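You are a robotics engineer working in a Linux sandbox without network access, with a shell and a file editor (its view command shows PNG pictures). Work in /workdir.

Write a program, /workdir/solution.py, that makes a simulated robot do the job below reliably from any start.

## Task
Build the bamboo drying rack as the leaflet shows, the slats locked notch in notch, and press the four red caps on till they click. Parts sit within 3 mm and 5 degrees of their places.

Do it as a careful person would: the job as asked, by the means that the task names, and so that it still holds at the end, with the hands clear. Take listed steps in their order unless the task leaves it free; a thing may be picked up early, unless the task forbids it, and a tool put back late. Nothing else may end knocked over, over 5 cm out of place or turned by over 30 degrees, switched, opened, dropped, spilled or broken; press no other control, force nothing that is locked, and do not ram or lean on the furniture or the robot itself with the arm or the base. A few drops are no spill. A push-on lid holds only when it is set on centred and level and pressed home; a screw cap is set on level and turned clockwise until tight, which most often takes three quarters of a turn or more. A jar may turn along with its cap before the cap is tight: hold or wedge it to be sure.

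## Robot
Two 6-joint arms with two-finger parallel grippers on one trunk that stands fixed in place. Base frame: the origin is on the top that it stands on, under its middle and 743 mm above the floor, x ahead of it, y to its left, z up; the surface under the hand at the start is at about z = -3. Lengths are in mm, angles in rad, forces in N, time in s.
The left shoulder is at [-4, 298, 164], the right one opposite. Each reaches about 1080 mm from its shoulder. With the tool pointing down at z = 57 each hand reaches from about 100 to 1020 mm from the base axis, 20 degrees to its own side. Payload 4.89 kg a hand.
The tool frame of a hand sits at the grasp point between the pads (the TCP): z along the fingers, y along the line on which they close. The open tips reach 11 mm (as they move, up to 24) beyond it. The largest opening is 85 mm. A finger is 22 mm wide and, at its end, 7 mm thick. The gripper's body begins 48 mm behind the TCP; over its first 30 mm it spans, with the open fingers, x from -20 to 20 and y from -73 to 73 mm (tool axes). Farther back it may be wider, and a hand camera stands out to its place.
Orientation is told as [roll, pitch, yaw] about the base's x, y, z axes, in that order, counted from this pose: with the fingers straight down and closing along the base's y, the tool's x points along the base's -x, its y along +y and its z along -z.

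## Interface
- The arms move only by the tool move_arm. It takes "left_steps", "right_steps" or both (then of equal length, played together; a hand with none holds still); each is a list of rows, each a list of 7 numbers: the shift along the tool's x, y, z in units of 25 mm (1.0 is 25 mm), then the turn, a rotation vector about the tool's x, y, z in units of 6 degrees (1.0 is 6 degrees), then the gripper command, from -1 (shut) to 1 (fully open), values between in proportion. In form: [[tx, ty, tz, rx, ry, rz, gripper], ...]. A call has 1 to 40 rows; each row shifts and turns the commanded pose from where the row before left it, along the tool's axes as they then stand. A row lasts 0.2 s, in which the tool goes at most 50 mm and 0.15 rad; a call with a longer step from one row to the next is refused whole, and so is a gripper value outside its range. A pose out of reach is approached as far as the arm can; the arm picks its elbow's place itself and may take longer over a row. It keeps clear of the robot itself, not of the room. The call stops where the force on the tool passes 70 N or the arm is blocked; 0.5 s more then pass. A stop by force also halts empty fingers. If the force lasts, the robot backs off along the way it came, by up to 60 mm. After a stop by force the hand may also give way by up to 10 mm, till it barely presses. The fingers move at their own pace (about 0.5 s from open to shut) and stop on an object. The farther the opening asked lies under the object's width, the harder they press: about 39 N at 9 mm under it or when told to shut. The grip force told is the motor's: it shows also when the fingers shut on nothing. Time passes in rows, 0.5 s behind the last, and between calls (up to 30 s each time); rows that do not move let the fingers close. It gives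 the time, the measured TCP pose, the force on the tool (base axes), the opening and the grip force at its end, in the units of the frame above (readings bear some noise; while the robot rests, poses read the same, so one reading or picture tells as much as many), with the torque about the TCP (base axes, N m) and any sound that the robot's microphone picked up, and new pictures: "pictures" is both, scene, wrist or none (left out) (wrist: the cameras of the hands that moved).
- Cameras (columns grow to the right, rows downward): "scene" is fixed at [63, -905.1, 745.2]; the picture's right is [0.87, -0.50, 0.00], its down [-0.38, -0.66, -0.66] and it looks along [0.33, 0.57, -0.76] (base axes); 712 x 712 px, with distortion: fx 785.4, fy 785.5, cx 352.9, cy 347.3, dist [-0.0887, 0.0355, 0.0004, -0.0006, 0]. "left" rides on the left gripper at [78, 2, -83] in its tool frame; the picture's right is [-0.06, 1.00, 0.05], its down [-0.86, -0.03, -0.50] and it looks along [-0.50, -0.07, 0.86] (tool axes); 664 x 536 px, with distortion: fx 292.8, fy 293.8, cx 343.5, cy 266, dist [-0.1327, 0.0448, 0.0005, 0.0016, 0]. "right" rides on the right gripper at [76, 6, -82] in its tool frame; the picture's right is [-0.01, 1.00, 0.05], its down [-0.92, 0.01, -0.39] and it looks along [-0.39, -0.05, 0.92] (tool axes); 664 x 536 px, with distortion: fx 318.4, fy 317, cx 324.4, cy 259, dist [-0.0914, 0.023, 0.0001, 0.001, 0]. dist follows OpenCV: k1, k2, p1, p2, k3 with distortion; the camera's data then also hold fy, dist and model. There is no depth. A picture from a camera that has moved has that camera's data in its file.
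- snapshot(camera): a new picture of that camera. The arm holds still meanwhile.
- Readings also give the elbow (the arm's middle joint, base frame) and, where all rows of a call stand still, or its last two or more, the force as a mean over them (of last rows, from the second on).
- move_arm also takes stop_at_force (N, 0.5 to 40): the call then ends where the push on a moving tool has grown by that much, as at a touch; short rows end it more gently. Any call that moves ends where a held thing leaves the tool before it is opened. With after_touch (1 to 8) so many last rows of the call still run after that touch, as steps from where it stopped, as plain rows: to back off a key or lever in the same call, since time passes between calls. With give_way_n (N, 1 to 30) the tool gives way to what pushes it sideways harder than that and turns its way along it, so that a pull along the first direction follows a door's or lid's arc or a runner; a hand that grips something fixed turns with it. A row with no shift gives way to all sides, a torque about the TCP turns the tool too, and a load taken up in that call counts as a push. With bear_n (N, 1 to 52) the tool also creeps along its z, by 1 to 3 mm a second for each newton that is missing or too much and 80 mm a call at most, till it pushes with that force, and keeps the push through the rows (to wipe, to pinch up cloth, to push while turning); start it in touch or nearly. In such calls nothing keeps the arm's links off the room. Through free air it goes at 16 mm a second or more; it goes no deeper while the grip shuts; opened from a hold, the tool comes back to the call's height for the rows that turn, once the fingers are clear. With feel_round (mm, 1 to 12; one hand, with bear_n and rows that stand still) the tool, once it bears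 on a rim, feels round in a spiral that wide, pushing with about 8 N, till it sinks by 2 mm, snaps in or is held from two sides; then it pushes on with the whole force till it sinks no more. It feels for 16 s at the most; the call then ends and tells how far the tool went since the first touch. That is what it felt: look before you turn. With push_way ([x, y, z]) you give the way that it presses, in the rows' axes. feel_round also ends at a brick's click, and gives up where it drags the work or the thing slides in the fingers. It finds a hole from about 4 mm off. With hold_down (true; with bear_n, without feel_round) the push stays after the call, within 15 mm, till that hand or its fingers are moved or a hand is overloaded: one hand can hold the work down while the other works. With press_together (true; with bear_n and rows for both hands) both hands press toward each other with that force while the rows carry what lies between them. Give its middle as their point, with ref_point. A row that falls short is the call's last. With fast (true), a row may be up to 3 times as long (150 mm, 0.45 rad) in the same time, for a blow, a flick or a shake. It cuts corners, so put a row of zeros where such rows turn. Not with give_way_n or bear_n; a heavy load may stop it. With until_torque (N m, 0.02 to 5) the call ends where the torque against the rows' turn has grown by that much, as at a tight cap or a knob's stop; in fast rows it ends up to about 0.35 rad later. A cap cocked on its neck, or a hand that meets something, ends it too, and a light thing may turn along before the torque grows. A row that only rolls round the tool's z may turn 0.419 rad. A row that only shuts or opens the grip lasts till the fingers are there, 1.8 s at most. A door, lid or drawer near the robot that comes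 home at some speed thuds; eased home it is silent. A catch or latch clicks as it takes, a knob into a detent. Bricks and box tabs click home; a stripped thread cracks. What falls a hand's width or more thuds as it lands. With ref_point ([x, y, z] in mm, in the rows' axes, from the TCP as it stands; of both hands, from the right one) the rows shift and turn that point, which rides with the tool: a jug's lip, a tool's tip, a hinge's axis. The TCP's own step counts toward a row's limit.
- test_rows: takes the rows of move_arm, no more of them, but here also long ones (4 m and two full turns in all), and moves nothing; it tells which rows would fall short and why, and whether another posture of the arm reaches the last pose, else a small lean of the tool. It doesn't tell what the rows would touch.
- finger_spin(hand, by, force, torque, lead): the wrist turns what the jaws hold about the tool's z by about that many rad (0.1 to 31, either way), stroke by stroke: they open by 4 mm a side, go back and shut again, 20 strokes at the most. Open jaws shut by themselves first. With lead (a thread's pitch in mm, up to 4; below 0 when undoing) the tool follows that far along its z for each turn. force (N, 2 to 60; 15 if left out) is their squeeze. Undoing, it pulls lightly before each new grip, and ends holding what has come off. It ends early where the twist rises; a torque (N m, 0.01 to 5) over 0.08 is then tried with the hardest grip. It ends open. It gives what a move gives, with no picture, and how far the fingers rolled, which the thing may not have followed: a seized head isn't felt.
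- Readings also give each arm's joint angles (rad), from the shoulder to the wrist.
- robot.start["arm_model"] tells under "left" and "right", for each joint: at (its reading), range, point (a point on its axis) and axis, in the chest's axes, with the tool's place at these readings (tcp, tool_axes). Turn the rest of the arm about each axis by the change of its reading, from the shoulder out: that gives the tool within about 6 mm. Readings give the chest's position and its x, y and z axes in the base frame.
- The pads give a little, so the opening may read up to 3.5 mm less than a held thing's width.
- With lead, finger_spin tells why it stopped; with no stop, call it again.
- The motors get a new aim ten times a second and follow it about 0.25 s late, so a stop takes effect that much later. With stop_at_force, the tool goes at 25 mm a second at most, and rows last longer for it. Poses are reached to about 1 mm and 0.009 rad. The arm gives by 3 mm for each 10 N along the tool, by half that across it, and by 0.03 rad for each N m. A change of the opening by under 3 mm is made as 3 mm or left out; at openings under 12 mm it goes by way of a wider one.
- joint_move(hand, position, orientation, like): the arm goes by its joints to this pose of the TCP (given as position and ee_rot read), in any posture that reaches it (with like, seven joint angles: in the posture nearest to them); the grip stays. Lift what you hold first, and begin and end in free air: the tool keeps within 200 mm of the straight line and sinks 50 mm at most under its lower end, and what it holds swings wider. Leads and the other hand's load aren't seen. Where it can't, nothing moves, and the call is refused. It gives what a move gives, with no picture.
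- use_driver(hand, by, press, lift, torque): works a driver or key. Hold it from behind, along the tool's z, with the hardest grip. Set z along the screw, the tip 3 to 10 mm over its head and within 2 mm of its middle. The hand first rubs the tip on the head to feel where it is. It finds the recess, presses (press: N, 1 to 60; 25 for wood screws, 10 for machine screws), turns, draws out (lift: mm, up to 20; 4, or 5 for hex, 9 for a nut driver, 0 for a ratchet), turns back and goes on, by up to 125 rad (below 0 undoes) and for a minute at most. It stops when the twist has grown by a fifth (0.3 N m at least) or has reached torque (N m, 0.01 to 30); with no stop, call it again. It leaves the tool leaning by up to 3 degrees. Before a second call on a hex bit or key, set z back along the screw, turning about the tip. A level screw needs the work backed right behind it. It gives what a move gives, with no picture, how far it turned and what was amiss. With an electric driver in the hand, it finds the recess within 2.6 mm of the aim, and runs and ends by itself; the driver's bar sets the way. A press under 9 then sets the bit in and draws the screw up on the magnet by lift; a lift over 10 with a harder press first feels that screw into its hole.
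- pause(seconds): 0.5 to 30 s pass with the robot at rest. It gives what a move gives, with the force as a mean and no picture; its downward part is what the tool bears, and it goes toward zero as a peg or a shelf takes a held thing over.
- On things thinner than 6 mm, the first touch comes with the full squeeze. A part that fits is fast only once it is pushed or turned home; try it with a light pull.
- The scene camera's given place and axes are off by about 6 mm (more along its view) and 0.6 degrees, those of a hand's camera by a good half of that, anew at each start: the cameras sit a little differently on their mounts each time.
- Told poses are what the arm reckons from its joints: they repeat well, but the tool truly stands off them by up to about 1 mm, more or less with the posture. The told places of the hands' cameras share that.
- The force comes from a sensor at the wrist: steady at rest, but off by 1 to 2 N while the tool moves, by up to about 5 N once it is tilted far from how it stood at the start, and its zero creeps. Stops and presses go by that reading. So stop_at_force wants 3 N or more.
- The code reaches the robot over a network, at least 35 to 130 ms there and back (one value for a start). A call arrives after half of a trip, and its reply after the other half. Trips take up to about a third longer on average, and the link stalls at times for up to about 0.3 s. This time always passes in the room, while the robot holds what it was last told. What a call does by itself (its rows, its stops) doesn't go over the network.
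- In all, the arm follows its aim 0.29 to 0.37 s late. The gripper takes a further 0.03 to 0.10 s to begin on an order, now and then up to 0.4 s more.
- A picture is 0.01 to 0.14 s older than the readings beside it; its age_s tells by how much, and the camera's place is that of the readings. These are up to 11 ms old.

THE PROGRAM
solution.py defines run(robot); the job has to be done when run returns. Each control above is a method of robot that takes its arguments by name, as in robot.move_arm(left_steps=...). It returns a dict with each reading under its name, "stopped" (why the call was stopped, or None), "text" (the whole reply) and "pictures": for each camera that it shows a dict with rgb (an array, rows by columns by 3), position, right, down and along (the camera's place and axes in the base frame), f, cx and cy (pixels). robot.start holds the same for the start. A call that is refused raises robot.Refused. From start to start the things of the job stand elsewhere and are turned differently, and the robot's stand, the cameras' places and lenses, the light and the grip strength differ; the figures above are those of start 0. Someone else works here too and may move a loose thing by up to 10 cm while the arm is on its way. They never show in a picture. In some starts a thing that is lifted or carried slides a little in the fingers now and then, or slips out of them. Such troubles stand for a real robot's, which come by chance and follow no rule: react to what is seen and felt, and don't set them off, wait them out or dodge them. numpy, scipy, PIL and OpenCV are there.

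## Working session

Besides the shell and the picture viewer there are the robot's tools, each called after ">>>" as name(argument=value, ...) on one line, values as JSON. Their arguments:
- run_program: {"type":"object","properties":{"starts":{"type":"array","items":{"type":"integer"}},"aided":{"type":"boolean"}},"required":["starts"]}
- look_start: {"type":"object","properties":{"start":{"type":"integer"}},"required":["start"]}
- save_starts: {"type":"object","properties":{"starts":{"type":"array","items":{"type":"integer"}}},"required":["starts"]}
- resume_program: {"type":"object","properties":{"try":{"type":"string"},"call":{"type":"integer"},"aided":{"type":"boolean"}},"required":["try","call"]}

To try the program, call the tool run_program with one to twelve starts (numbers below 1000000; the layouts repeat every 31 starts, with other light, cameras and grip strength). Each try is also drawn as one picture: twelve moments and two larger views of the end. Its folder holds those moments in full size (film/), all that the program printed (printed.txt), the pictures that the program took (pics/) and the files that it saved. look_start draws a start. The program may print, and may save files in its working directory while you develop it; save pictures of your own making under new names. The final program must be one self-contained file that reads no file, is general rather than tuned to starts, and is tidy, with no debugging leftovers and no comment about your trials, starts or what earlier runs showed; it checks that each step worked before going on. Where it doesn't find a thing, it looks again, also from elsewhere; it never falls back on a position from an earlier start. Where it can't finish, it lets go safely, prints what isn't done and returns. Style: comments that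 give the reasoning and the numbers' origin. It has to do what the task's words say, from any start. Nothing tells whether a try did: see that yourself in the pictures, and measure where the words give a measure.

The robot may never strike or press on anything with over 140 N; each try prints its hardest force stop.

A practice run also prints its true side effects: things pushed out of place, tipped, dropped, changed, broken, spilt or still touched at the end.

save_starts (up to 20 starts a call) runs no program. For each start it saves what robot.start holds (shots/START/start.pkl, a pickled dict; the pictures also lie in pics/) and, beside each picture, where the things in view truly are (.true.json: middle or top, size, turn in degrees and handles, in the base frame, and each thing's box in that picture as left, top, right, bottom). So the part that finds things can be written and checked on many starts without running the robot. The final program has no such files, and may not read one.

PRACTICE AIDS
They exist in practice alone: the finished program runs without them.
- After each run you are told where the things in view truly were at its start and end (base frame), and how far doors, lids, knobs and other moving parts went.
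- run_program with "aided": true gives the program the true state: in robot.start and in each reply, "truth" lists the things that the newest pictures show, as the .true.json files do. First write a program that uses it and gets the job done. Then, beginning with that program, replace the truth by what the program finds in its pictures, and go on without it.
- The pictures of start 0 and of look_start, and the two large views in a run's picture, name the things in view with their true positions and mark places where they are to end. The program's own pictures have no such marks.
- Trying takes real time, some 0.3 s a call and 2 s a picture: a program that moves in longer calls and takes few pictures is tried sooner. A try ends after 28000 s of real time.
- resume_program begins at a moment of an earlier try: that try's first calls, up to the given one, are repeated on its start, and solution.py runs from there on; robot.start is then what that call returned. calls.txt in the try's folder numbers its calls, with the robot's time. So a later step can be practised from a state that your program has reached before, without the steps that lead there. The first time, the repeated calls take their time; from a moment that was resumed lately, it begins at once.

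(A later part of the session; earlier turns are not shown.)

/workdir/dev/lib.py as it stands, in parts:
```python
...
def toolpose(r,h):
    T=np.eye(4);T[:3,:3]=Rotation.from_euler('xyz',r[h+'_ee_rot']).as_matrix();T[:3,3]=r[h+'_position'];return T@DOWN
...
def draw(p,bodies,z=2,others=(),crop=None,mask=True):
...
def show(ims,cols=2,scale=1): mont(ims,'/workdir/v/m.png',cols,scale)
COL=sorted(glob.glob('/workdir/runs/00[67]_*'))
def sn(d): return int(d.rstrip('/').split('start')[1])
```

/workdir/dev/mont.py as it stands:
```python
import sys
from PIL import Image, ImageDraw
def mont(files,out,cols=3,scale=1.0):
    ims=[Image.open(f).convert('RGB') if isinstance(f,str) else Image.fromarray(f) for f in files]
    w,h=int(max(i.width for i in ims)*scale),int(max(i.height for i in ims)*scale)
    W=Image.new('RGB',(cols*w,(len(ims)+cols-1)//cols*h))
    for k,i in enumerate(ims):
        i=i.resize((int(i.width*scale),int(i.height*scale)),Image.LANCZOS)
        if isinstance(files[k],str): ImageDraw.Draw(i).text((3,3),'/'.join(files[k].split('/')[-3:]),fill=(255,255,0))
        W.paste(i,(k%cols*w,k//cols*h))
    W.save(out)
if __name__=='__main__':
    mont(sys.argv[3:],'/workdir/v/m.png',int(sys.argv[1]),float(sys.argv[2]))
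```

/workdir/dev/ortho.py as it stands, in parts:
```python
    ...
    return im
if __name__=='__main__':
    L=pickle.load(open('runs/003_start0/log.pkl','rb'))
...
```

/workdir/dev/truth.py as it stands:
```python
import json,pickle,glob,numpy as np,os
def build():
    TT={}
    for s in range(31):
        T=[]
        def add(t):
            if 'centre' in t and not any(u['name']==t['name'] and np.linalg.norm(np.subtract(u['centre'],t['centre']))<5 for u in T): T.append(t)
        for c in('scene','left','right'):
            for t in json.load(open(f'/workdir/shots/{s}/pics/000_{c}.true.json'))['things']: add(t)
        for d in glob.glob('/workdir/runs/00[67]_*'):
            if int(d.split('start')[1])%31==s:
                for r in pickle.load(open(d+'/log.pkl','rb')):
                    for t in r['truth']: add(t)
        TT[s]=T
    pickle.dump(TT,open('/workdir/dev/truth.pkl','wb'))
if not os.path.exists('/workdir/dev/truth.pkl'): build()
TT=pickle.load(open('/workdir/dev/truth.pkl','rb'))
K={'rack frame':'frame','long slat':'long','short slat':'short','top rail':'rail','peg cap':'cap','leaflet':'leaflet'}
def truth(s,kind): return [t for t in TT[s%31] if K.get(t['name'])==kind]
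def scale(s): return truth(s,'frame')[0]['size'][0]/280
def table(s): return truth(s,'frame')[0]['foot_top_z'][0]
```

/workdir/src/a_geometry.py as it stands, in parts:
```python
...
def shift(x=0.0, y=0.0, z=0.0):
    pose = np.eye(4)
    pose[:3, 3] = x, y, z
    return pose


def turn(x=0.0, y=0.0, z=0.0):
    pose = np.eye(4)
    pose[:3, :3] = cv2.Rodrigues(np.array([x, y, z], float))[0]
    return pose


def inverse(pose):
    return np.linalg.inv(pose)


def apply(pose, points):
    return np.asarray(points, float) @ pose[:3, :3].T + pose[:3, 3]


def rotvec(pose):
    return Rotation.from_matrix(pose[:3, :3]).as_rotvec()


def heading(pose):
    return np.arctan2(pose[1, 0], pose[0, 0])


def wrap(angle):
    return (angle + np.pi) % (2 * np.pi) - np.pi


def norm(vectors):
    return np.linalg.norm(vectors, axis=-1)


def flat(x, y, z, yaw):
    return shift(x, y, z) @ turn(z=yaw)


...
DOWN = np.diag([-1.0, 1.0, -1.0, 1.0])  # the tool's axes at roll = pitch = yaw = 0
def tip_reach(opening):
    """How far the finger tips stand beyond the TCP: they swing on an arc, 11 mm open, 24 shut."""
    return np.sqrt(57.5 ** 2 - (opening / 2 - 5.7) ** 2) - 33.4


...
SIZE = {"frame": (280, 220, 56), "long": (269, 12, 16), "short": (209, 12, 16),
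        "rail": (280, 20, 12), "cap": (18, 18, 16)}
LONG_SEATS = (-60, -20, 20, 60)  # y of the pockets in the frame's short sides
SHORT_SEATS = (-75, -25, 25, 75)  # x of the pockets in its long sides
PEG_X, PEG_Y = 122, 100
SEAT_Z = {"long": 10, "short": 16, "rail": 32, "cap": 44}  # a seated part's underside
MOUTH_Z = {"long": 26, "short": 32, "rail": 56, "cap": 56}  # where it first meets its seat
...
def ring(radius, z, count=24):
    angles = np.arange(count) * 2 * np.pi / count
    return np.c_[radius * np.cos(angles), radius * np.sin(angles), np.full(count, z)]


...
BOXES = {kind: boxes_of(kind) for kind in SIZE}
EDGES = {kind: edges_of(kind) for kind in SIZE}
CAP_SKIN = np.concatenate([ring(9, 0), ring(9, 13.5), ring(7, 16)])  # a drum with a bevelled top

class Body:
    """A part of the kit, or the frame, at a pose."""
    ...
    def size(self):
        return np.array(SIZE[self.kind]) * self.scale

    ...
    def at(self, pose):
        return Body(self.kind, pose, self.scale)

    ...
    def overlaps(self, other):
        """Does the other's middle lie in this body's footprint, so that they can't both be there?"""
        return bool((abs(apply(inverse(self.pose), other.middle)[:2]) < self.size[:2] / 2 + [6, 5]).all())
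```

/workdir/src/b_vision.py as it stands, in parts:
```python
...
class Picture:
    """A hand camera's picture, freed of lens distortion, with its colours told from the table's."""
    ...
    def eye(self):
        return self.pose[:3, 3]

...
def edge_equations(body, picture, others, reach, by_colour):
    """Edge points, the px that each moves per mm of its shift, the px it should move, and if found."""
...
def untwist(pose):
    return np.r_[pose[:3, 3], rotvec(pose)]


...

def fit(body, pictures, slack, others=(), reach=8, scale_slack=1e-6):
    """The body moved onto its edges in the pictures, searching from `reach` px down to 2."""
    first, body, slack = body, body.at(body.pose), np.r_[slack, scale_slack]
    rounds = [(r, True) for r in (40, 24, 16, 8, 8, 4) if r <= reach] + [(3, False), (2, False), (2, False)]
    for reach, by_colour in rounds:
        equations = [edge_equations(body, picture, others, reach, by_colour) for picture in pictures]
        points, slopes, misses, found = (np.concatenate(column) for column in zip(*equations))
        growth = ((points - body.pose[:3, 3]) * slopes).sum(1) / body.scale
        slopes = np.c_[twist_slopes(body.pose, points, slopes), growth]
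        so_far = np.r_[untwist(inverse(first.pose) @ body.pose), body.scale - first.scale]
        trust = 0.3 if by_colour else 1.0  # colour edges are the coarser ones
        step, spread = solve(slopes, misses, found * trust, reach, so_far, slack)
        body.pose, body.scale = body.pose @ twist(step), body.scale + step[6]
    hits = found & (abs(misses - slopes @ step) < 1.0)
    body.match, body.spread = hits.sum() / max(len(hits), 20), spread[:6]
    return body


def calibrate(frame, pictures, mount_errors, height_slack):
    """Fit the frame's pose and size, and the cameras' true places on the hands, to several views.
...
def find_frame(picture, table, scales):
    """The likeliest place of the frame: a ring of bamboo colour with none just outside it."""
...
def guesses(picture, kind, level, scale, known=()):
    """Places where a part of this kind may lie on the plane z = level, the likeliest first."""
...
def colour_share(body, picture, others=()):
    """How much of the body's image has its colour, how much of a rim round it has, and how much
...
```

View /workdir/v/m.png

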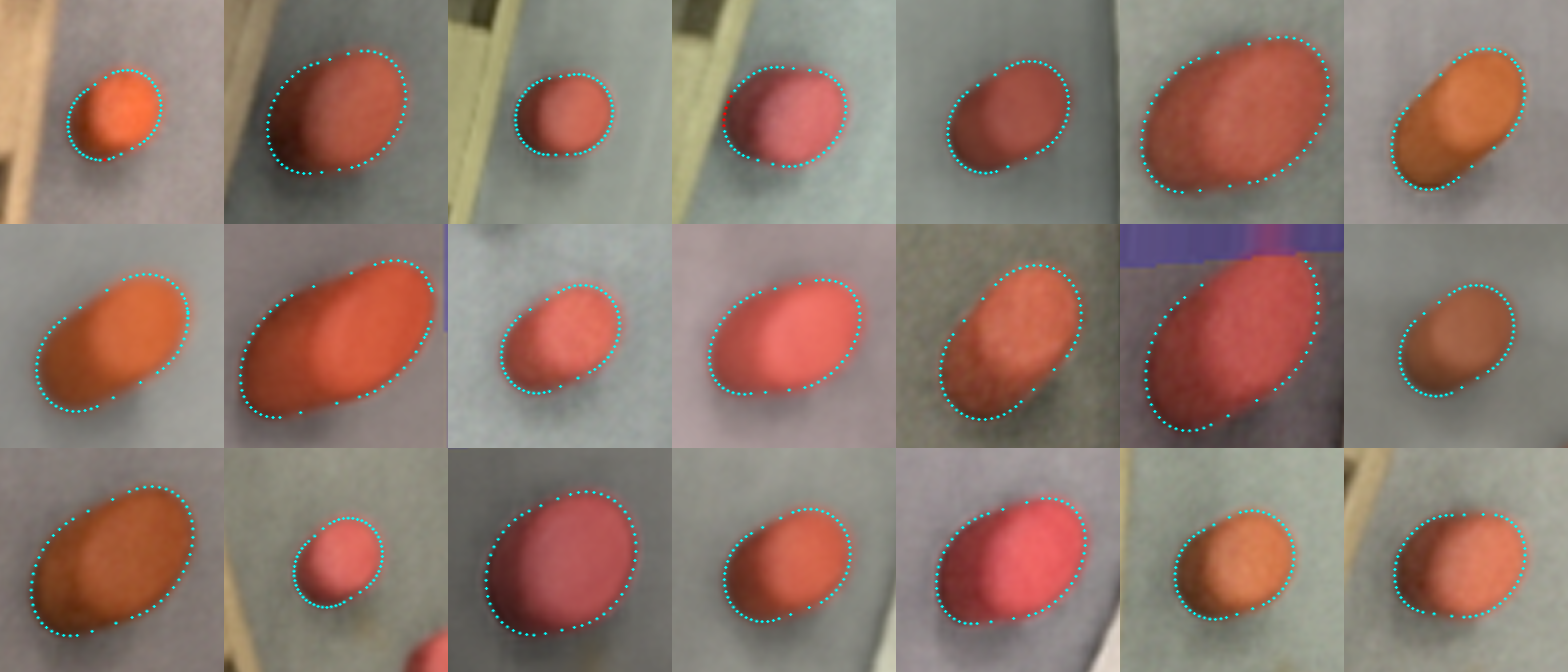

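```bash
cd /workdir && df -h . | tail -1 && du -sh runs shots && python3 - <<'E'
import pickle,json
s=pickle.load(open('shots/0/start.pkl','rb'))
print(s.keys());m=s['arm_model'];print(json.dumps(m,default=lambda a:a.tolist())[:1500])
L=pickle.load(open('runs/004_start0/log.pkl','rb'))
print([t for t in L[-1]['truth'] if t['name'] in('peg cap','rack frame','leaflet')][:3])
print(L[-1]['text'][:900])
T=pickle.load(open('dev/truth.pkl','rb'))
from collections import Counter
print(Counter(t['name'] for s in T for t in T[s]))
E
head -c 900 runs/004_start0/calls.txt; ls runs/004_start0 runs/004_start0/pics | head -20
```

```text
/dev/vda        252G  2.0G   80G   3% /
445M	runs
166M	shots
dict_keys(['stopped', 'text', 't', 'left_position', 'left_ee_rot', 'left_force', 'left_ft_torque', 'left_gripper_width', 'left_grasp_force', 'left_joint angles', 'left_elbow', 'right_position', 'right_ee_rot', 'right_force', 'right_ft_torque', 'right_gripper_width', 'right_grasp_force', 'right_joint angles', 'right_elbow', 'chest position', 'chest axes', 'pictures', 'arm_model'])
{"left": {"at": [0.48363, 0.34767, 0.0, 1.27235, 1.62019, 1.57062, 0.48433], "range": [[-2.96706, 2.96706], [-1.65806, 1.95477], [0.0, 0.0], [0.03491, 2.86234], [-1.15192, 4.76475], [-2.96706, 2.96706], [-3.05433, 3.05433]], "point": [[60.0, 420.0, 0.0], [-4.2, 297.8, 0.0], [-4.2, 297.8, 0.0], [184.9, 346.5, 399.6], [531.5, 164.4, 380.3], [472.5, 52.0, 380.3], [561.0, 5.4, 280.3]], "axis": [[0.0, 0.0, -1.0], [0.4651, 0.8853, 0.0], [0.0, 0.0, 0.0], [0.4651, 0.8853, 0.0], [-0.4651, -0.8853, 0.0], [0.8853, -0.4651, 0.0001], [0.0, 0.0002, 1.0]], "slides": [false, false, false, false, false, false, false], "tcp": [561.0, 5.4, 138.3], "tool_axes": [[-1.0, -0.0006, 0.0], [-0.0006, 1.0, -0.0002], [0.0, -0.0002, -1.0]]}, "right":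 {"at": [-0.32481, -0.429, 0.0, 1.93348, 1.5022, 1.57289, -0.3262], "range": [[-2.96706, 2.96706], [-1.65806, 1.95477], [0.0, 0.0], [0.03491, 2.86234], [-1.15192, 4.76475], [-2.96706, 2.96706], [-3.05433, 3.05433]], "point": [[60.0, -420.0, 0.0], [104.0, -289.2, 0.0], [104.0, -289.2, 0.0], [-105.3, -356.9, 386.5], [265.4, -481.8, 412.5], [305.9, -361.4, 412.5], [400.4, -393.5, 312.3]], "axis": [[0.0, 0.0, 1.0], [0.3192, 0.9477, 0.0], [0.0, 0.0, 0.0], [0.3192, 0.9477, 0.0], [-0.3192, -0.9477, 0.0], [-0.9477, 0.3192, 0.0023], [-0.0028, -0.0012, -1.0]], "slides": [false, false, false, false, false, false, false], "tcp": [400.0, -393.6, 170.3], "tool_axes": [[-1.0, -0.0014, 0.0028], [-0.0014, 1.0, -0.0012], [-0.0028, -0.0012, -1.0]]}}
[{'name': 'rack frame', 'centre': [280.0, -171.0, 24.0], 'size': [268.0, 210.0, 54.0], 'yaw': -2.0, 'tilt': 0, 'foot_top_z': [-3.0, 51.0]}, {'name': 'peg cap', 'centre': [468.0, -6.0, 5.0], 'size': [17.0, 17.0, 15.0], 'yaw': 154.0, 'tilt': 0, 'foot_top_z': [-3.0, 12.0]}, {'name': 'peg cap', 'centre': [451.0, 73.0, 5.0], 'size': [17.0, 17.0, 15.0], 'yaw': -23.0, 'tilt': 0, 'foot_top_z': [-3.0, 12.0]}]
t: 137.5
left_position: [299.6, 419.9, 380.5]
left_ee_rot: [0.0, 0.0, 0.0]
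left_force: [0.0, -0.1, 0.2]
left_ft_torque: [0.01, 0.02, 0.02]
left_gripper_width: 85.1
left_grasp_force: 0.0
left_joint angles: [-0.592, -0.691, 0.0, 1.922, 1.23, 1.571, -0.592]
left_elbow: [-161.0, 263.0, 492.0]
right_position: [421.3, -383.4, 119.9]
right_ee_rot: [-0.002, -0.005, 0.105]
right_force: [-0.8, 0.0, -0.4]
right_ft_torque: [0.0, -0.11, 0.0]
right_gripper_width: 25.6
right_grasp_force: 0.1
right_joint angles: [-0.278, -0.213, 0.0, 2.374, 2.166, 1.571, -0.382]
right_elbow: [-24.0, -388.9, 580.0]
right joints allow a turn about the tool's z of: [3.316, -2.618]
chest position: [-0.0, 0.1, 163.9]
chest axes: [[1.0, 0.0, 0.0], [0.0, 1.0, 0.0], [0.0, 0.0, 1.0]]
stops so far: 1, the hardest at 70 N
Counter({'long slat': 124, 'short slat': 124, 'peg cap': 123, 'top rail': 62, 'rack frame': 31, 'leaflet': 27, 'chutney': 11, 'satay': 7, 'pink food colour bottle': 6, 'sambal': 3, 'green pot': 3, 'mayonnaise': 2, 'pink pot': 2, 'sample box inner wall': 1})
1 3.3 s move_arm
2 5.8 s move_arm
3 6.7 s move_arm
4 7.6 s move_arm
5 8.5 s move_arm
6 10.6 s move_arm
7 11.5 s move_arm
8 14.2 s move_arm
9 15.1 s move_arm
10 15.9 s move_arm
11 16.8 s move_arm
12 17.7 s move_arm
13 18.6 s move_arm
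14 19.5 s move_arm
15 20.4 s move_arm
16 21.3 s move_arm
17 22.2 s move_arm
18 23.1 s move_arm
19 24.0 s move_arm
20 24.9 s move_arm
21 25.8 s move_arm
22 26.9 s move_arm
23 28.0 s move_arm
24 29.1 s move_arm
25 30.2 s move_arm
26 33.6 s move_arm
27 34.6 s move_arm
28 34.7 s test_rows
29 34.8 s test_rows
30 36.1 s move_arm
31 37.8 s move_arm
32 40.1 s move_arm
33 41.6 s move_arm
34 43.7 s move_arm
35 54.4 s pause
36 54.5 s snapshot
37 55.8 s move_arm
38 58.4 s move_arm
39 59.7 s move_arm
40 61.0 s move_arm
41 62.4 s move_arm
42 64.7 s move_arm
43 66.2 s move_arm
44 68.3 s move_arm
45 78.9 s pause
46 79.0 s snapshot
47 80.5 s move_arm
48 83.0 s move_arm
49 84.runs/004_start0:
calls.txt
film
film.png
log.pkl
pics
printed.txt
solution.py

runs/004_start0/pics:
000_left.json
000_left.png
000_right.json
000_right.png
000_scene.json
000_scene.png
026_right.json
026_right.png
027_right.json
027_right.png
```

```bash
cd /workdir && python3 - <<'E'
s=open('src/a_geometry.py').read()
s=s.replace('ring(9, 0), ring(9, 13.5), ring(7, 16)','ring(8.7, 0), ring(8.7, 12.8), ring(6.7, 15.3)')
open('src/a_geometry.py','w').write(s)
s=open('src/b_vision.py').read()
a=s.index('def fit(body');b=s.index('        growth = ')
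s=s[:a]+'''def fit(body, pictures, slack, others=(), reach=8, scale_slack=1e-6, riders=()):
    """The body moved onto its edges in the pictures, searching from `reach` px down to 2.

    Others may hide it. Riders, whose poses are given in the body's axes, lend it their edges."""
    first, body, slack = body, body.at(body.pose), np.r_[slack, scale_slack]
    rounds = [(r, True) for r in (40, 24, 16, 8, 8, 4) if r <= reach] + [(3, False), (2, False), (2, False)]
    for reach, by_colour in rounds:
        group = [body] + [rider.at(body.pose @ rider.pose) for rider in riders]
        equations = [edge_equations(member, picture, [*others, *(m for m in group if m is not member)], reach, by_colour)
                     for picture in pictures for member in group]
        points, slopes, misses, found = (np.concatenate(column) for column in zip(*equations))
'''+s[b:]
open('src/b_vision.py','w').write(s)
E
cat > src/c_arm.py <<'E'
# ------------------------------------------------------------------ the arms

OPEN = 85.0
ROW_SHIFT, ROW_TURN, MOST_ROWS = 25.0, np.radians(6), 40  # the units and the limit of move_arm
WRIST_OFFSET = 133.0  # the arm model puts the wrist this far to the side of the first joint
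STILL = 3  # rows of 0.2 s in which the arm, some 0.35 s late, comes to rest


class Trouble(Exception):
    """A step didn't work; the text says what was seen or felt."""


def upright(x, y, z, yaw):
    """A tool pose with the fingers straight down."""
    return flat(x, y, z, yaw) @ DOWN


def at_height(pose, z):
    return shift(z=z - pose[2, 3]) @ pose


class Arm:
    """One arm with its gripper and camera, moved by poses in the base frame."""

    def __init__(self, robot, hand):
        self.robot, self.hand, self.reply = robot, hand, robot.start
        self.side = 1 if hand == "left" else -1
        self.base = np.add(robot.start["arm_model"][hand]["point"][0], robot.start["chest position"])[:2]
        self.aim = self.tool  # the commanded pose, from which the next row counts
        self.asked = OPEN
        self.mount_error = np.eye(4)
        self.mount = inverse(self.tool) @ self.picture().told  # the camera in the tool's frame

    def reading(self, name):
        return np.array(self.reply[f"{self.hand}_{name}"], float)

    @property
    def tool(self):
        pose = shift(*self.reading("position"))
        pose[:3, :3] = Rotation.from_euler("xyz", self.reading("ee_rot")).as_matrix()
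        return pose @ DOWN

    @property
    def opening(self):
        return float(self.reading("gripper_width").clip(0, OPEN))

    def picture(self):
        return Picture(self.reply["pictures"][self.hand], self.hand, self.tool, self.opening, self.mount_error)

    def easy_yaw(self, pose):
        """The yaw at which the last joint stands in the middle of its range, at this pose's place."""
        dx, dy = pose[:2, 3] - self.base
        return np.arctan2(dy, dx) + self.side * np.arcsin(min(1, WRIST_OFFSET / np.hypot(dx, dy)))

    def wrist_turn(self, pose):
        return wrap(heading(pose @ DOWN) - self.easy_yaw(pose))

    def path(self, goals, pace, turn_pace):
        """Poses along straight lines through the goals, turning the way that the last joint can."""
        poses = [self.aim]
        for goal in goals:
            start = poses[-1]
            yaws = [self.easy_yaw(pose) + self.wrist_turn(pose) for pose in (start, goal)]
            leans = [turn(z=-yaw) @ turn(*rotvec(pose)) for yaw, pose in zip(yaws, (start, goal))]
            way, swing, lean = goal[:3, 3] - start[:3, 3], yaws[1] - yaws[0], rotvec(leans[0].T @ leans[1])
            count = int(np.ceil(max(norm(way) / pace, (abs(swing) + norm(lean)) / turn_pace) - 1e-6))
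            poses += [shift(*start[:3, 3] + share * way) @ turn(z=yaws[0] + share * swing) @ leans[0] @ turn(*share * lean)
                      for share in np.arange(1, count + 1) / max(count, 1)]
        return poses

    def rows(self, poses):
        units = np.repeat([ROW_SHIFT, ROW_TURN], 3)
        steps = [untwist(inverse(a) @ b) / units for a, b in zip(poses, poses[1:])]
        return {f"{self.hand}_steps": [[*step.tolist(), float(2 * self.asked / OPEN - 1)] for step in steps]}

    def can_follow(self, goals):
        poses = self.path(goals, 150, 0.8) + [goals[-1]]
        return "short" not in self.robot.test_rows(**self.rows(poses[:MOST_ROWS + 1]))["text"]

    def move(self, goals=(), pace=40.0, still=0, **options):
        """Go through the goals at `pace` mm a row. Gives why the arm stopped early, if it did."""
        poses = self.path(goals, pace, 0.13)
        poses += poses[-1:] * max(still, 2 - len(poses))
        pictures = options.pop("pictures", "none")
        while len(poses) > 1:
            now, poses = poses[:MOST_ROWS + 1], poses[MOST_ROWS:]
            self.reply = self.robot.move_arm(**self.rows(now), **options,
                                             pictures="none" if len(poses) > 1 else pictures)
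            self.aim = now[-1]
            if self.reply["stopped"] or "bear_n" in options or norm((self.tool - self.aim)[:3, 3]) > 6:
                self.aim = self.tool
                return self.reply["stopped"] or "it ended elsewhere"
        return None

    def go(self, *goals, **options):
        """A move through free air, where any stop is trouble."""
        stopped = self.move(goals, **options)
        if stopped:
            raise Trouble(f"the {self.hand} arm stopped: {stopped}")

    def look(self, *goals, **options):
        self.go(*goals, still=STILL, pictures="wrist", **options)
        return self.picture()

    def grip(self, opening):
        self.asked = float(np.clip(opening, 0, OPEN))
        self.move(still=STILL)

    def feel(self, goal, force, pace=1.0):
        """Creep to the goal unless something pushes back that hard. At 1 mm a row the arm's delay
        carries it on by under 2 mm, which adds about 5 N."""
        return self.move([goal], pace=pace, still=2, stop_at_force=force)

    def viewpoint(self, x, y, z, yaw, slant):
        """The tool pose that puts the camera at x, y, z, looking `slant` off the plumb line toward `yaw`."""
        along = self.mount[:3, 2]
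        pose = turn(z=yaw) @ turn(y=np.arctan2(-along[0], along[2]) - slant) @ DOWN
        return shift(*np.array([x, y, z]) - (pose @ self.mount)[:3, 3]) @ pose
E
cat > src/d_job.py <<'E'
# ------------------------------------------------------------------ the job

HIGH = 350.0  # TCP height at which a hand passes over all that stands on the table
LANE = 305.0  # x along which parts are carried: half a rail (150) clear of the arms' bases (155)
SURVEY_X, SURVEY_Z = 360.0, 430.0  # from here a camera's 80 degrees span the table's depth
COUNT = {"long": 4, "short": 4, "rail": 2, "cap": 4}
NAME = {"long": "long slat", "short": "short slat", "rail": "rail", "cap": "cap"}
HOLD_X = {"long": 50, "short": 40, "rail": 45, "cap": 0}
TIP_GAP = 3.0  # the finger tips stay this far over a part's underside
ON_TABLE = np.array([15, 8, 0.3, 0.001, 0.001, 0.05])  # slack of a fit that keeps a body level


class Job:
    def __init__(self, robot):
        self.arms = {hand: Arm(robot, hand) for hand in ("right", "left")}
        self.active = None  # the arm that is out of its parking place
        self.frame = None
        self.seated = []  # parts in the rack, in the frame's axes
        self.loose = []  # parts seen lying about, in the base frame

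    @property
    def table(self):
        return self.frame.pose[2, 3]

    @property
    def scale(self):
        return self.frame.scale

    @property
    def rack(self):
        return [self.frame] + [part.at(self.frame.pose @ part.pose) for part in self.seated]

    def seats(self):
        """The leaflet's steps: every part at its place in the frame's axes."""
        places = ([("long", 0, y, 0) for y in LONG_SEATS] + [("short", x, 0, np.pi / 2) for x in SHORT_SEATS]
                  + [("rail", 0, y, 0) for y in (-PEG_Y, PEG_Y)]
                  + [("cap", x, y, 0) for x in (-PEG_X, PEG_X) for y in (-PEG_Y, PEG_Y)])
        return [Body(kind, flat(*np.array([x, y, SEAT_Z[kind]]) * self.scale, yaw), self.scale)
                for kind, x, y, yaw in places]

    # ---------------------------------------------------------- getting about

    def park(self, arm):
        goals = [at_height(arm.aim, HIGH)]
        dx, dy = arm.aim[:2, 3] - arm.base
        bearing = np.arctan2(dy, dx)
        if self.active is None and arm.side * bearing > 0.2:
            # A hand that starts out beside the table swings in close to its base, inside the furniture.
            goals += [shift(*arm.base + 210 * np.array([np.cos(angle), np.sin(angle)]), HIGH) @ turn(*rotvec(arm.aim))
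                      for angle in np.linspace(bearing, 0, 6)]
        arm.go(*goals, upright(300, 380 * arm.side, HIGH, 0))

    def use(self, hand):
        arm = self.arms[hand]
        if self.active not in (None, arm):
            self.park(self.active)
        self.active = arm
        return arm

    def route(self, start, goal, load=np.eye(4)):
        """From one tool pose to another by way of the lane. `load` is what is carried, in the tool's axes."""
        z = max(start[2, 3], goal[2, 3])
        bends = []
        for pose in (start, goal):
            x = (pose @ load)[0, 3]
            bends.append(shift(x=LANE - x) @ at_height(pose, z))
        near = norm((goal - start)[:2, 3]) < 80 and norm(rotvec(inverse(start) @ goal)) < 0.5
        return [at_height(start, z), *([] if near else bends), at_height(goal, z), goal]

    # ---------------------------------------------------------- looking

    def overview(self):
        pictures = []
        for hand, y, slant in (("left", 260, 13), ("right", 80, 13), ("right", -180, 13), ("right", -300, 30)):
            arm = self.use(hand)
            arm.asked = OPEN
            goal = arm.viewpoint(SURVEY_X, y, SURVEY_Z, arm.side * np.pi / 2, np.radians(slant))
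            pictures.append(arm.look(at_height(arm.aim, HIGH), goal))
        return pictures

    def measure(self):
        """Find the frame, the table's height, the kit's size and how the cameras sit."""
        for arm in self.arms.values():
            self.park(arm)
        pictures = self.overview()
        score, self.frame = max((find_frame(picture, -5, (0.93, 0.97, 1.01, 1.05, 1.09)) for picture in pictures),
                                key=lambda found: found[0])
        if score < 0.9:
            raise Trouble("no frame in view")
        x, y = self.frame.pose[:2, 3]
        close = []
        for hand in ("right", "left"):
            arm = self.use(hand)
            for dx, dy, z, yaw, slant in ((20, -20, 300, 90, 12), (-10, 0, 280, 0, 12), (20, 60, 260, -90, 25)):
                goal = arm.viewpoint(x + dx, y + arm.side * dy, z, *np.radians([arm.side * yaw, slant]))
                if arm.can_follow([goal]):
                    close.append(arm.look(goal))
        errors = {hand: arm.mount_error for hand, arm in self.arms.items()}
        self.frame, errors = calibrate(self.frame, pictures[:3] + close, errors, 10)
        say('calibrated', self.frame.pose[:3, 3], self.frame.match)  #DEV
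        arm.asked = 0
        arm.go(upright(x, y, self.table + 120, arm.side * -np.pi / 2))
        arm.go(at_height(arm.aim, self.table + tip_reach(0) + 12), pace=20)
        self.frame.pose[2, 3] = self.touch(arm, 26, 4)
        arm.go(at_height(arm.aim, self.table + 120))
        self.frame, errors = calibrate(self.frame, pictures[:3] + close, errors, 0.3)
        say('calibrated', self.frame.pose[:3, 3], self.frame.match, self.scale)  #DEV
        for hand, error in errors.items():
            self.arms[hand].mount_error = error
        pictures[3].pose = pictures[3].told @ errors[pictures[3].hand]
        self.loose = [part for kind in COUNT for part in self.spot(kind, pictures)]
        say('loose', [(p.kind, p.pose[:2, 3].round().tolist()) for p in self.loose])  #DEV

    def touch(self, arm, depth, force):
        """Lower the shut fingers till they bear on something; gives its height."""
        arm.feel(shift(z=-depth) @ arm.aim, force)
        return arm.tool[2, 3] - tip_reach(0)

    def spot(self, kind, pictures):
        """The parts of this kind that the pictures show lying on the table."""
        rack, found = self.rack, []
        for picture in pictures:
            for guess in guesses(picture, kind, self.table, self.scale, rack):
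                if colour_share(guess, picture, rack)[1] > 0.5:
                    continue
                part = fit(guess, [picture], ON_TABLE, rack)
                if part.match > 0.57 and colour_share(part, picture, rack)[2] > 0.5:
                    found.append(part)
        parts = []
        for part in sorted(found, key=lambda part: -part.match):
            if not any(other.overlaps(part) for other in parts):
                parts.append(part)
        return parts

    def track_frame(self, picture, others=()):
        frame = fit(self.frame, [picture], [10, 10, 0.3, 0.002, 0.002, 0.05], others, 8, riders=self.seated)
        say('  frame', untwist(inverse(self.frame.pose) @ frame.pose) * MR, frame.match, frame.spread * MR)  #DEV
        dump(picture, [frame, *others] + [p.at(frame.pose @ p.pose) for p in self.seated])  #DEV
        if frame.match < 0.5:
            raise Trouble("the frame isn't where it was")
        self.frame = self.frame.at(flat(*frame.pose[:2, 3], self.table, heading(frame.pose)))
        return frame

    # ---------------------------------------------------------- one part

    def hold_of(self, kind):
        """The tool's pose in a part's axes when it holds it."""
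        width = SIZE[kind][1] * self.scale
        return upright(-HOLD_X[kind] * self.scale, 0, TIP_GAP + tip_reach(width), 0)

    def finger_room(self, tool, part):
        """The least gap between the fingers, opened for this part, and the other parts and the rack."""
        y = part.size[1] / 2 + 4
        points = apply(tool, [(x, side * out, z) for x in (-11, 0, 11) for side in (-1, 1)
                              for out, z in ((y, 23), (y + 7.5, 23), (y + 13, 8), (y + 17, -15), (y + 25, -30))])
        gaps = [50.0]
        for other in self.rack + [other for other in self.loose if not other.overlaps(part)]:
            local, boxes = apply(inverse(other.pose), points)[:, None], BOXES[other.kind] * other.scale
            gaps.append(norm(local - local.clip(boxes[:, 0], boxes[:, 1])).min())
        return min(gaps)

    def plan(self, part, seat):
        """Choose the hand and which way round the part is taken and set down."""
        hold, target = self.hold_of(part.kind), self.frame.pose @ seat.pose
        spins = [turn(z=angle) for angle in np.radians(np.arange(0, 360, 15 if part.kind == "cap" else 180))]
        y = 0.7 * part.pose[1, 3] + 0.3 * target[1, 3]
        hands = sorted(self.arms, key=lambda hand: -self.arms[hand].side * y - 80 * (self.arms[hand] is self.active))
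        for hand in hands:
            arm = self.use(hand)

            def pick_cost(spin):
                tool = part.pose @ spin @ hold
                return abs(heading(tool @ DOWN)) + 0.5 * max(0, 5 - self.finger_room(tool, part))

            def place_cost(spin):
                tool = target @ spin @ hold
                if part.kind == "cap":
                    return norm((tool @ arm.mount)[:2, 3] - self.frame.pose[:2, 3]) / 50 + 0.3 * abs(arm.wrist_turn(tool))
                return abs(arm.wrist_turn(tool))

            def first_reachable(pose, cost):
                for spin in sorted(spins, key=cost):
                    tool = pose @ spin @ hold
                    above = at_height(tool, self.table + 140)
                    if abs(arm.wrist_turn(tool)) < 2.85 and arm.can_follow(self.route(arm.aim, above) + [tool]):
                        return spin
                return None

            pick_spin, place_spin = first_reachable(part.pose, pick_cost), first_reachable(target, place_cost)
            if pick_spin is not None and place_spin is not None:
                return arm, part.at(part.pose @ pick_spin), seat.at(seat.pose @ place_spin)
        raise Trouble("neither arm reaches both the part and its seat")

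    def refind(self, part, picture):
        others = self.rack + [other for other in self.loose if not other.overlaps(part)]
        seen = fit(part, [picture], ON_TABLE * [1, 1, 1, 1, 1, 1e-3 if part.kind == "cap" else 1], others)
        share = colour_share(seen, picture, others)
        say('  part', untwist(inverse(part.pose) @ seen.pose) * MR, seen.match, share)  #DEV
        dump(picture, [seen])  #DEV
        if seen.match < 0.55 or share[0] < 0.55:
            raise Trouble("the part isn't where it was")
        return seen

    def pick(self, arm, part):
        hold, width, height = self.hold_of(part.kind), *part.size[1:]
        arm.asked = OPEN
        part = self.refind(part, arm.look(*self.route(arm.aim, at_height(part.pose @ hold, self.table + 130))))
        arm.asked = width + 8
        part = self.refind(part, arm.look(shift(z=height + 6) @ part.pose @ hold, pace=25))
        self.trim(arm, shift(z=height + 3) @ part.pose @ hold)
        if arm.feel(shift(z=-height - 3) @ arm.aim, 6, pace=1.5):
            raise Trouble("the fingers met something beside the part")
        arm.grip(0)
        if abs(arm.opening - width) > 2.5:
            raise Trouble(f"the fingers shut to {arm.opening:.0f} mm, not to the part's {width:.0f}")
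        self.loose = [other for other in self.loose if not other.overlaps(part)]
        x, _, z = (inverse(arm.tool) @ part.pose)[:3, 3]
        return part.at(shift(x, 0, z) @ DOWN)

    def trim(self, arm, goal, points=((0, 0, 0),)):
        """Bring the measured pose to the goal, as far as the arm's steps of about 1 mm allow."""
        arm.go(goal, pace=10, still=STILL)
        for _ in range(4):
            miss = (apply(goal, points) - apply(arm.tool, points))
            say('   trim', miss.ravel())  #DEV
            if norm(miss[:, :2]).max() < 0.6:
                break
            middle = apply(arm.tool, np.mean(points, axis=0))
            lean = turn(*0.7 * rotvec(goal @ inverse(arm.tool)))
            arm.go(shift(*middle + 0.8 * miss.mean(0)) @ lean @ shift(*-middle) @ arm.aim, still=STILL)

    def check_hold(self, arm, held, picture):
        """How the part lies in the fingers now."""
        part = held.at(arm.tool @ held.pose)
        slack = [3, 0.5, 0.5, 0.001, 0.001, 0.001] if held.kind == "cap" else [10, 1, 0.7, 0.003, 0.02, 0.01]
        seen = fit(part, [picture], slack, reach=16)
        say('  held', untwist(inverse(part.pose) @ seen.pose) * MR, seen.match, seen.spread * MR, arm.opening)  #DEV
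        return seen

    def place(self, arm, held, seat):
        kind = seat.kind
        depth = (MOUTH_Z[kind] - SEAT_Z[kind]) * self.scale
        over = (SIZE["frame"][2] - SEAT_Z[kind]) * self.scale + 20
        goal = shift(z=over) @ self.frame.pose @ seat.pose @ inverse(held.pose)
        picture = arm.look(*self.route(arm.aim, goal, held.pose), pace=30)
        for gap in (9, 4):
            part = self.check_hold(arm, held, picture)
            frame = self.track_frame(picture, [part])
            held = held.at(inverse(arm.tool) @ part.pose)
            goal = shift(z=depth + gap) @ frame.pose @ seat.pose @ inverse(held.pose)
            if gap > 5:
                picture = arm.look(goal, pace=15)
        self.trim(arm, goal, held.ends)
        stopped = arm.feel(shift(z=-depth - gap - 4) @ arm.aim, 10)
        left = (arm.tool @ held.pose)[2, 3] - (self.frame.pose @ seat.pose)[2, 3]
        say('  inserted', left, stopped, arm.reading('force'), arm.reading('ft_torque'))  #DEV
        if left > depth - 4:
            raise Trouble("the part doesn't go in")
        arm.grip(seat.size[1] + 7)
        arm.go(shift(z=30) @ arm.aim, pace=10)

    def press(self, arm, seat):
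        top = self.frame.pose @ seat.pose @ shift(z=seat.size[2])
        arm.asked = 0
        arm.go(at_height(top @ DOWN, arm.aim[2, 3]), pace=20, still=STILL)
        arm.go(shift(z=tip_reach(0) + 10) @ top @ DOWN, pace=5)
        proud = self.touch(arm, 16, 6) - top[2, 3]
        say('  proud', proud, arm.reading('force'))  #DEV
        if seat.kind == "cap":
            arm.move(still=15, bear_n=50)
            say('  pressed', arm.tool[2, 3] - tip_reach(0) - top[2, 3], arm.reading('force'), arm.reply['text'].split('chest axes')[1])  #DEV
        arm.go(shift(z=20) @ arm.aim, pace=10)
        arm.asked = OPEN
        picture = arm.look(at_height(arm.aim, self.table + 140))
        self.seated.append(seat)
        self.track_frame(picture)

    def build(self):
        self.measure()
        for seat in self.seats():
            parts = [part for part in self.loose if part.kind == seat.kind]
            part = min(parts, key=lambda part: norm(part.middle - self.frame.middle))
            arm, part, seat = self.plan(part, seat)
            say(seat.kind, arm.hand, part.pose[:2, 3], np.degrees(heading(part.pose)), np.degrees(heading(self.frame.pose @ seat.pose)))  #DEV
            self.place(arm, self.pick(arm, part), seat)
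            self.press(arm, seat)
        self.park(self.active)


def run(robot):
    robot = Recorder(robot)  #DEV
    Job(robot).build()
E
cat > src/z_dev.py <<'E'
import pickle, time
MR = np.array([1, 1, 1, 1e3, 1e3, 1e3])
REC = []
def say(*things):
    def f(t):
        if isinstance(t, (float, np.floating)): return '%.2f' % t
        if isinstance(t, np.ndarray): return '[' + ' '.join('%.1f' % v for v in t.ravel()) + ']'
        if isinstance(t, tuple): return '(' + ' '.join(map(f, t)) + ')'
        return str(t)
    print('#%d' % (REC[0].n if REC else 0), *map(f, things))
def dump(picture, bodies):
    if REC: REC[0].put(('fit', getattr(picture, 'n', REC[0].n), picture.hand, picture.pose, [(b.kind, b.pose, b.scale) for b in bodies]))
class Recorder:
    def __init__(s, robot):
        s.robot, s.start, s.Refused, s.n = robot, robot.start, robot.Refused, 0
        REC[:] = [s]; s.file = None if hasattr(robot, 'replay') else open('rec.pkl', 'wb'); s.put(('call', 0, 'start', {}, robot.start))
    def put(s, x):
        if s.file: pickle.dump(x, s.file); s.file.flush()
    def __getattr__(s, name):
        def call(**k):
            r = getattr(s.robot, name)(**k); s.n += 1
            q = dict(r); q['pictures'] = {c: {a: b for a, b in p.items() if a != 'rgb'} for c, p in (r.get('pictures') or {}).items()}
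            s.put(('call', s.n, name, k, q))
            if name != 'test_rows':
                extra = [l for l in r['text'].split('\n') if not l.startswith(('t:', 'left', 'right', 'chest', 'stops so')) and 'pics/' not in l]
                if extra and not ('stop_at_force' in k and len(extra) == 1 and 'ouch' in extra[0]): say('   !', r.get('t'), extra)
            return r
        return call
E
cat > build.sh <<'E'
#!/bin/bash
cd /workdir
if [ "$1" = final ]; then for f in src/[a-y]_*.py; do grep -v '#DEV' $f; echo; echo; done | sed -e :a -e '/^\n*$/{$d;N;ba' -e '}' > solution.py
else for f in src/[a-z]_*.py; do cat $f; echo; echo; done > solution.py; fi
python3 -c "import ast;ast.parse(open('solution.py').read())" && wc -l solution.py
E
chmod +x build.sh && ./build.sh
```

```text
989 solution.py
```

>>> run_program(starts=[1], aided=true)

```text
start 1: the program crashed; ended at 177 s after 75 calls; force stops 0; side effects: none; picture: runs/008_start1/film.png
truly, at the start (base frame, mm): rack frame middle [242.0, 23.0, 19.0], turned -97.0 degrees; long slat middle [275.0, -159.0, 0.0], turned -5.0 degrees; short slat middle [359.0, -349.0, 0.0], turned -21.0 degrees; long slat middle [292.0, -192.0, 0.0], turned -7.0 degrees; long slat middle [264.0, -236.0, 0.0], turned -7.0 degrees; short slat middle [240.0, -411.0, 0.0], turned -6.0 degrees; long slat middle [205.0, -275.0, 0.0], turned -7.0 degrees; short slat middle [391.0, -452.0, 0.0], turned 0.0 degrees; top rail middle [418.0, 289.0, -2.0], turned 171.0 degrees; top rail middle [234.0, 261.0, -2.0], turned -5.0 degrees; peg cap middle [420.0, 189.0, 0.0], turned 52.0 degrees; peg cap middle [422.0, 120.0, 0.0], turned -126.0 degrees; peg cap middle [386.0, 44.0, 0.0], turned 95.0 degrees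; peg cap middle [397.0, -89.0, 0.0], turned 145.0 degrees; leaflet middle [565.0, -59.0, 125.0], turned -97.0 degrees; satay middle [430.0, 345.0, 9.0], turned -87.0 degrees
truly, at the end (base frame, mm): rack frame middle [242.0, 23.0, 19.0], turned -97.0 degrees; long slat middle [298.0, 22.0, 19.0], turned 83.0 degrees; short slat middle [359.0, -349.0, 0.0], turned -21.0 degrees; long slat middle [261.0, 21.0, 12.0], turned 83.0 degrees; short slat middle [234.0, -367.0, 0.0], turned -2.0 degrees; long slat middle [268.0, -166.0, 0.0], turned -10.0 degrees; short slat middle [240.0, -411.0, 0.0], turned -6.0 degrees; long slat middle [205.0, -275.0, 0.0], turned -7.0 degrees; short slat middle [391.0, -452.0, 0.0], turned 0.0 degrees; top rail middle [418.0, 289.0, -2.0], turned 171.0 degrees; top rail middle [234.0, 261.0, -2.0], turned -5.0 degrees; peg cap middle [420.0, 189.0, 0.0], turned 52.0 degrees; peg cap middle [422.0, 120.0, 0.0], turned -126.0 degrees; peg cap middle [386.0, 44.0, 0.0], turned 95.0 degrees; peg cap middle [397.0, -89.0, 0.0], turned 145.0 degrees; leaflet middle [565.0, -59.0, 125.0], turned -97.0 degrees
uch as was asked; the commanded pose now lies on the row's line, as far along as the tool got"]
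#44   proud 9.83 [1.1 -0.1 0.7]
#46   frame [-0.5 0.8 0.3 1.6 -0.0 -4.4] 0.83 [0.1 0.0 0.1 1.3 1.1 0.5]
#48 long right [289.6 -191.9] -6.82 82.48
#49   part [0.1 -0.4 -0.0 0.0 0.0 -0.0] 0.85 (0.96 0.01 1.00)
#50   part [1.9 -0.0 -0.1 0.0 -0.0 0.3] 0.86 (0.99 0.06 0.71)
#51    trim [-0.7 -0.1 -0.1]
#52    trim [-0.7 -0.1 -0.0]
#53    trim [0.3 0.3 -0.1]
#56   held [-2.5 0.3 -0.2 -0.1 -7.3 -0.1] 0.83 [0.1 0.2 0.3 3.0 9.2 1.8] 11.20
#56   frame [0.3 -0.4 -0.0 1.2 0.9 1.3] 0.80 [0.1 0.1 0.1 1.5 1.4 0.6]
#57   held [3.0 -0.1 -0.3 -0.0 -11.2 0.2] 0.83 [0.2 0.2 0.6 3.0 9.3 2.2] 11.20
#57   frame [0.1 -0.1 0.3 1.6 1.7 0.5] 0.70 [0.1 0.1 0.1 1.3 1.4 0.5]
#58    trim [-0.1 0.5 -0.4 0.9 0.3 0.9]
#59    trim [-1.0 -0.2 0.2 -0.1 -0.3 -0.3]
#60    trim [0.2 -0.5 0.5 1.1 -0.6 -0.0]
#61    trim [0.5 0.3 0.0 -0.7 0.5 1.0]
#63    ! 157.60 ["stopped in row 24 (right hand): the force on the tool changed by as much as was asked; the commanded pose now lies on the row's line, as far along as the tool got"]
#63   inserted 0.02 stopped in row 24 (right hand): the force on the tool changed by as much as was asked; the commanded pose now lies on the row's line, as far along as the tool got [-0.3 -0.4 1.2] [0.1 -0.0 0.0]
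#68    ! 166.50 ["stopped in row 12 (right hand): the force on the tool changed by as much as was asked; the commanded pose now lies on the row's line, as far along as the tool got"]
#68   proud 1.73 [0.6 -0.2 0.6]
#70   frame [-0.1 0.3 0.0 3.3 -0.1 -0.0] 0.78 [0.0 0.0 0.1 1.2 1.1 0.4]
#73 long right [263.5 -234.3] 172.72 82.57
#74   part [-1.7 1.7 0.0 -0.0 -0.1 -1.6] 0.94 (0.97 0.00 1.00)
#75   part [-0.0 -0.2 -0.0 0.0 -0.0 0.2] 0.01 (0.00 0.00 0.71)
Traceback (most recent call last):
  File "solution.py", line 957, in run
    Job(robot).build()
    ~~~~~~~~~~~~~~~~^^
  File "solution.py", line 950, in build
    self.place(arm, self.pick(arm, part), seat)
                    ~~~~~~~~~^^^^^^^^^^^
  File "solution.py", line 874, in pick
    part = self.refind(part, arm.look(shift(z=height + 6) @ part.pose @ hold, pace=25))
  File "solution.py", line 866, in refind
    raise Trouble("the part isn't where it was")
<run_path>.Trouble: the part isn't where it was
```

```bash
cd /workdir && head -32 runs/008_start1/printed.txt | cut -c1-420; cat > dev/rec.py <<'E'
from lib import *
from PIL import Image
class Run:
    def __init__(s,d):
        if not d.startswith('/'): d=sorted(glob.glob('/workdir/runs/'+(d if '_' in d else '*_start'+d)))[-1]
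        s.d=d;s.calls={};s.fits={};f=open(d+'/rec.pkl','rb')
        while True:
            try:x=pickle.load(f)
            except Exception:break
            if x[0]=='call':s.calls[x[1]]=x[2:]
            else:s.fits.setdefault(x[1],[]).append(x[2:])
        s.err={}
        for n,v in s.fits.items():
            h,pose,_=v[0]
            if h not in s.err and s.calls[n][2].get('pictures'): s.err[h]=inverse(s.pic(n).told)@pose
    def rgb(s,n,h): return np.array(Image.open(f'{s.d}/pics/{n:03d}_{h}.png').convert('RGB'))
    def pic(s,n,h=None):
        r=s.calls[n][2];h=h or [k for k in r['pictures'] if k!='scene'][0]
        return Picture(dict(r['pictures'][h],rgb=s.rgb(n,h)),h,toolpose(r,h),r[h+'_gripper_width'],s.err.get(h,np.eye(4)))
    def bodies(s,n,i=-1): return [Body(*b) for b in s.fits[n][i][2]] if n in s.fits else []
    def im(s,n,z=1.):
        B=s.bodies(n);im=draw(s.pic(n),B,2,B,mask=False);cv2.putText(im,str(n),(20,70),0,2,(255,255,255),4);return im
if __name__=='__main__':
    R=Run(sys.argv[1]);N=[int(a) for a in sys.argv[2:]];c=1 if len(N)==1 else 2 if len(N) in(2,4) else 3
    show([R.im(n) for n in N],c,{1:.7,2:.55,3:.4}[c])
E
cd dev && python3 rec.py 008_start1 46 56 57 70
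```

```text
#20 calibrated [240.8 23.1 -9.9] 0.91
#23    ! 62.00 ["stopped in row 12 (left hand): the force on the tool changed by as much as was asked; the commanded pose now lies on the row's line, as far along as the tool got"]
#24 calibrated [240.9 23.1 -7.6] 0.92 0.94
#24 loose [('long', [204.0, -274.0]), ('long', [273.0, -159.0]), ('long', [290.0, -192.0]), ('long', [263.0, -234.0]), ('short', [239.0, -409.0]), ('short', [233.0, -366.0]), ('short', [389.0, -450.0]), ('short', [357.0, -348.0]), ('rail', [233.0, 260.0]), ('rail', [416.0, 288.0]), ('cap', [421.0, 121.0]), ('cap', [418.0, 189.0]), ('cap', [384.0, 45.0]), ('cap', [395.0, -88.0]), ('cap', [696.0, 82.0])]
#27 long right [272.5 -158.6] -5.49 82.64
#28   part [-0.7 -0.3 -0.0 0.0 0.1 0.3] 0.93 (0.97 0.04 1.00)
#29   part [2.7 -0.1 0.0 -0.0 -0.0 0.1] 0.84 (0.99 0.10 0.71)
#30    trim [1.0 0.2 -0.1]
#31    trim [-0.1 0.8 0.0]
#32    trim [0.1 -0.0 -0.1]
#35   held [-2.4 0.5 -0.3 -0.0 0.8 -3.1] 0.85 [0.1 0.2 0.3 3.0 6.3 1.8] 11.20
#35   frame [0.1 -0.1 0.4 1.4 0.4 1.5] 0.86 [0.1 0.1 0.1 1.6 1.4 0.7]
#36   held [-2.9 -0.1 -0.1 0.0 0.4 2.7] 0.75 [0.1 0.2 0.4 3.0 11.2 1.8] 11.20
#36   frame [0.2 -0.3 0.5 1.7 1.9 0.1] 0.76 [0.1 0.1 0.1 1.5 1.3 0.6]
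#37    trim [-0.5 0.8 -0.1 -0.3 0.8 -0.7]
#38    trim [0.2 -0.2 -0.2 0.4 -0.2 -0.8]
#39    ! 109.70 ["stopped in row 18 (right hand): the force on the tool changed by as much as was asked; the commanded pose now lies on the row's line, as far along as the tool got"]
#39   inserted 5.76 stopped in row 18 (right hand): the force on the tool changed by as much as was asked; the commanded pose now lies on the row's line, as far along as the tool got [0.5 -0.2 0.9] [0.1 0.0 0.0]
#44    ! 117.20 ["stopped in row 4 (right hand): the force on the tool changed by as much as was asked; the commanded pose now lies on the row's line, as far along as the tool got"]
#44   proud 9.83 [1.1 -0.1 0.7]
#46   frame [-0.5 0.8 0.3 1.6 -0.0 -4.4] 0.83 [0.1 0.0 0.1 1.3 1.1 0.5]
#48 long right [289.6 -191.9] -6.82 82.48
#49   part [0.1 -0.4 -0.0 0.0 0.0 -0.0] 0.85 (0.96 0.01 1.00)
#50   part [1.9 -0.0 -0.1 0.0 -0.0 0.3] 0.86 (0.99 0.06 0.71)
#51    trim [-0.7 -0.1 -0.1]
#52    trim [-0.7 -0.1 -0.0]
#53    trim [0.3 0.3 -0.1]
#56   held [-2.5 0.3 -0.2 -0.1 -7.3 -0.1] 0.83 [0.1 0.2 0.3 3.0 9.2 1.8] 11.20
#56   frame [0.3 -0.4 -0.0 1.2 0.9 1.3] 0.80 [0.1 0.1 0.1 1.5 1.4 0.6]
#57   held [3.0 -0.1 -0.3 -0.0 -11.2 0.2] 0.83 [0.2 0.2 0.6 3.0 9.3 2.2] 11.20
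#57   frame [0.1 -0.1 0.3 1.6 1.7 0.5] 0.70 [0.1 0.1 0.1 1.3 1.4 0.5]
#58    trim [-0.1 0.5 -0.4 0.9 0.3 0.9]Traceback (most recent call last):
  File "/workdir/dev/rec.py", line 24, in <module>
    R=Run(sys.argv[1]);N=[int(a) for a in sys.argv[2:]];c=1 if len(N)==1 else 2 if len(N) in(2,4) else 3
  File "/workdir/dev/rec.py", line 6, in __init__
    s.d=d;s.calls={};s.fits={};f=open(d+'/rec.pkl','rb')
                                 ~~~~^^^^^^^^^^^^^^^^^^^
FileNotFoundError: [Errno 2] No such file or directory: '/workdir/runs/008_start1/rec.pkl'
```

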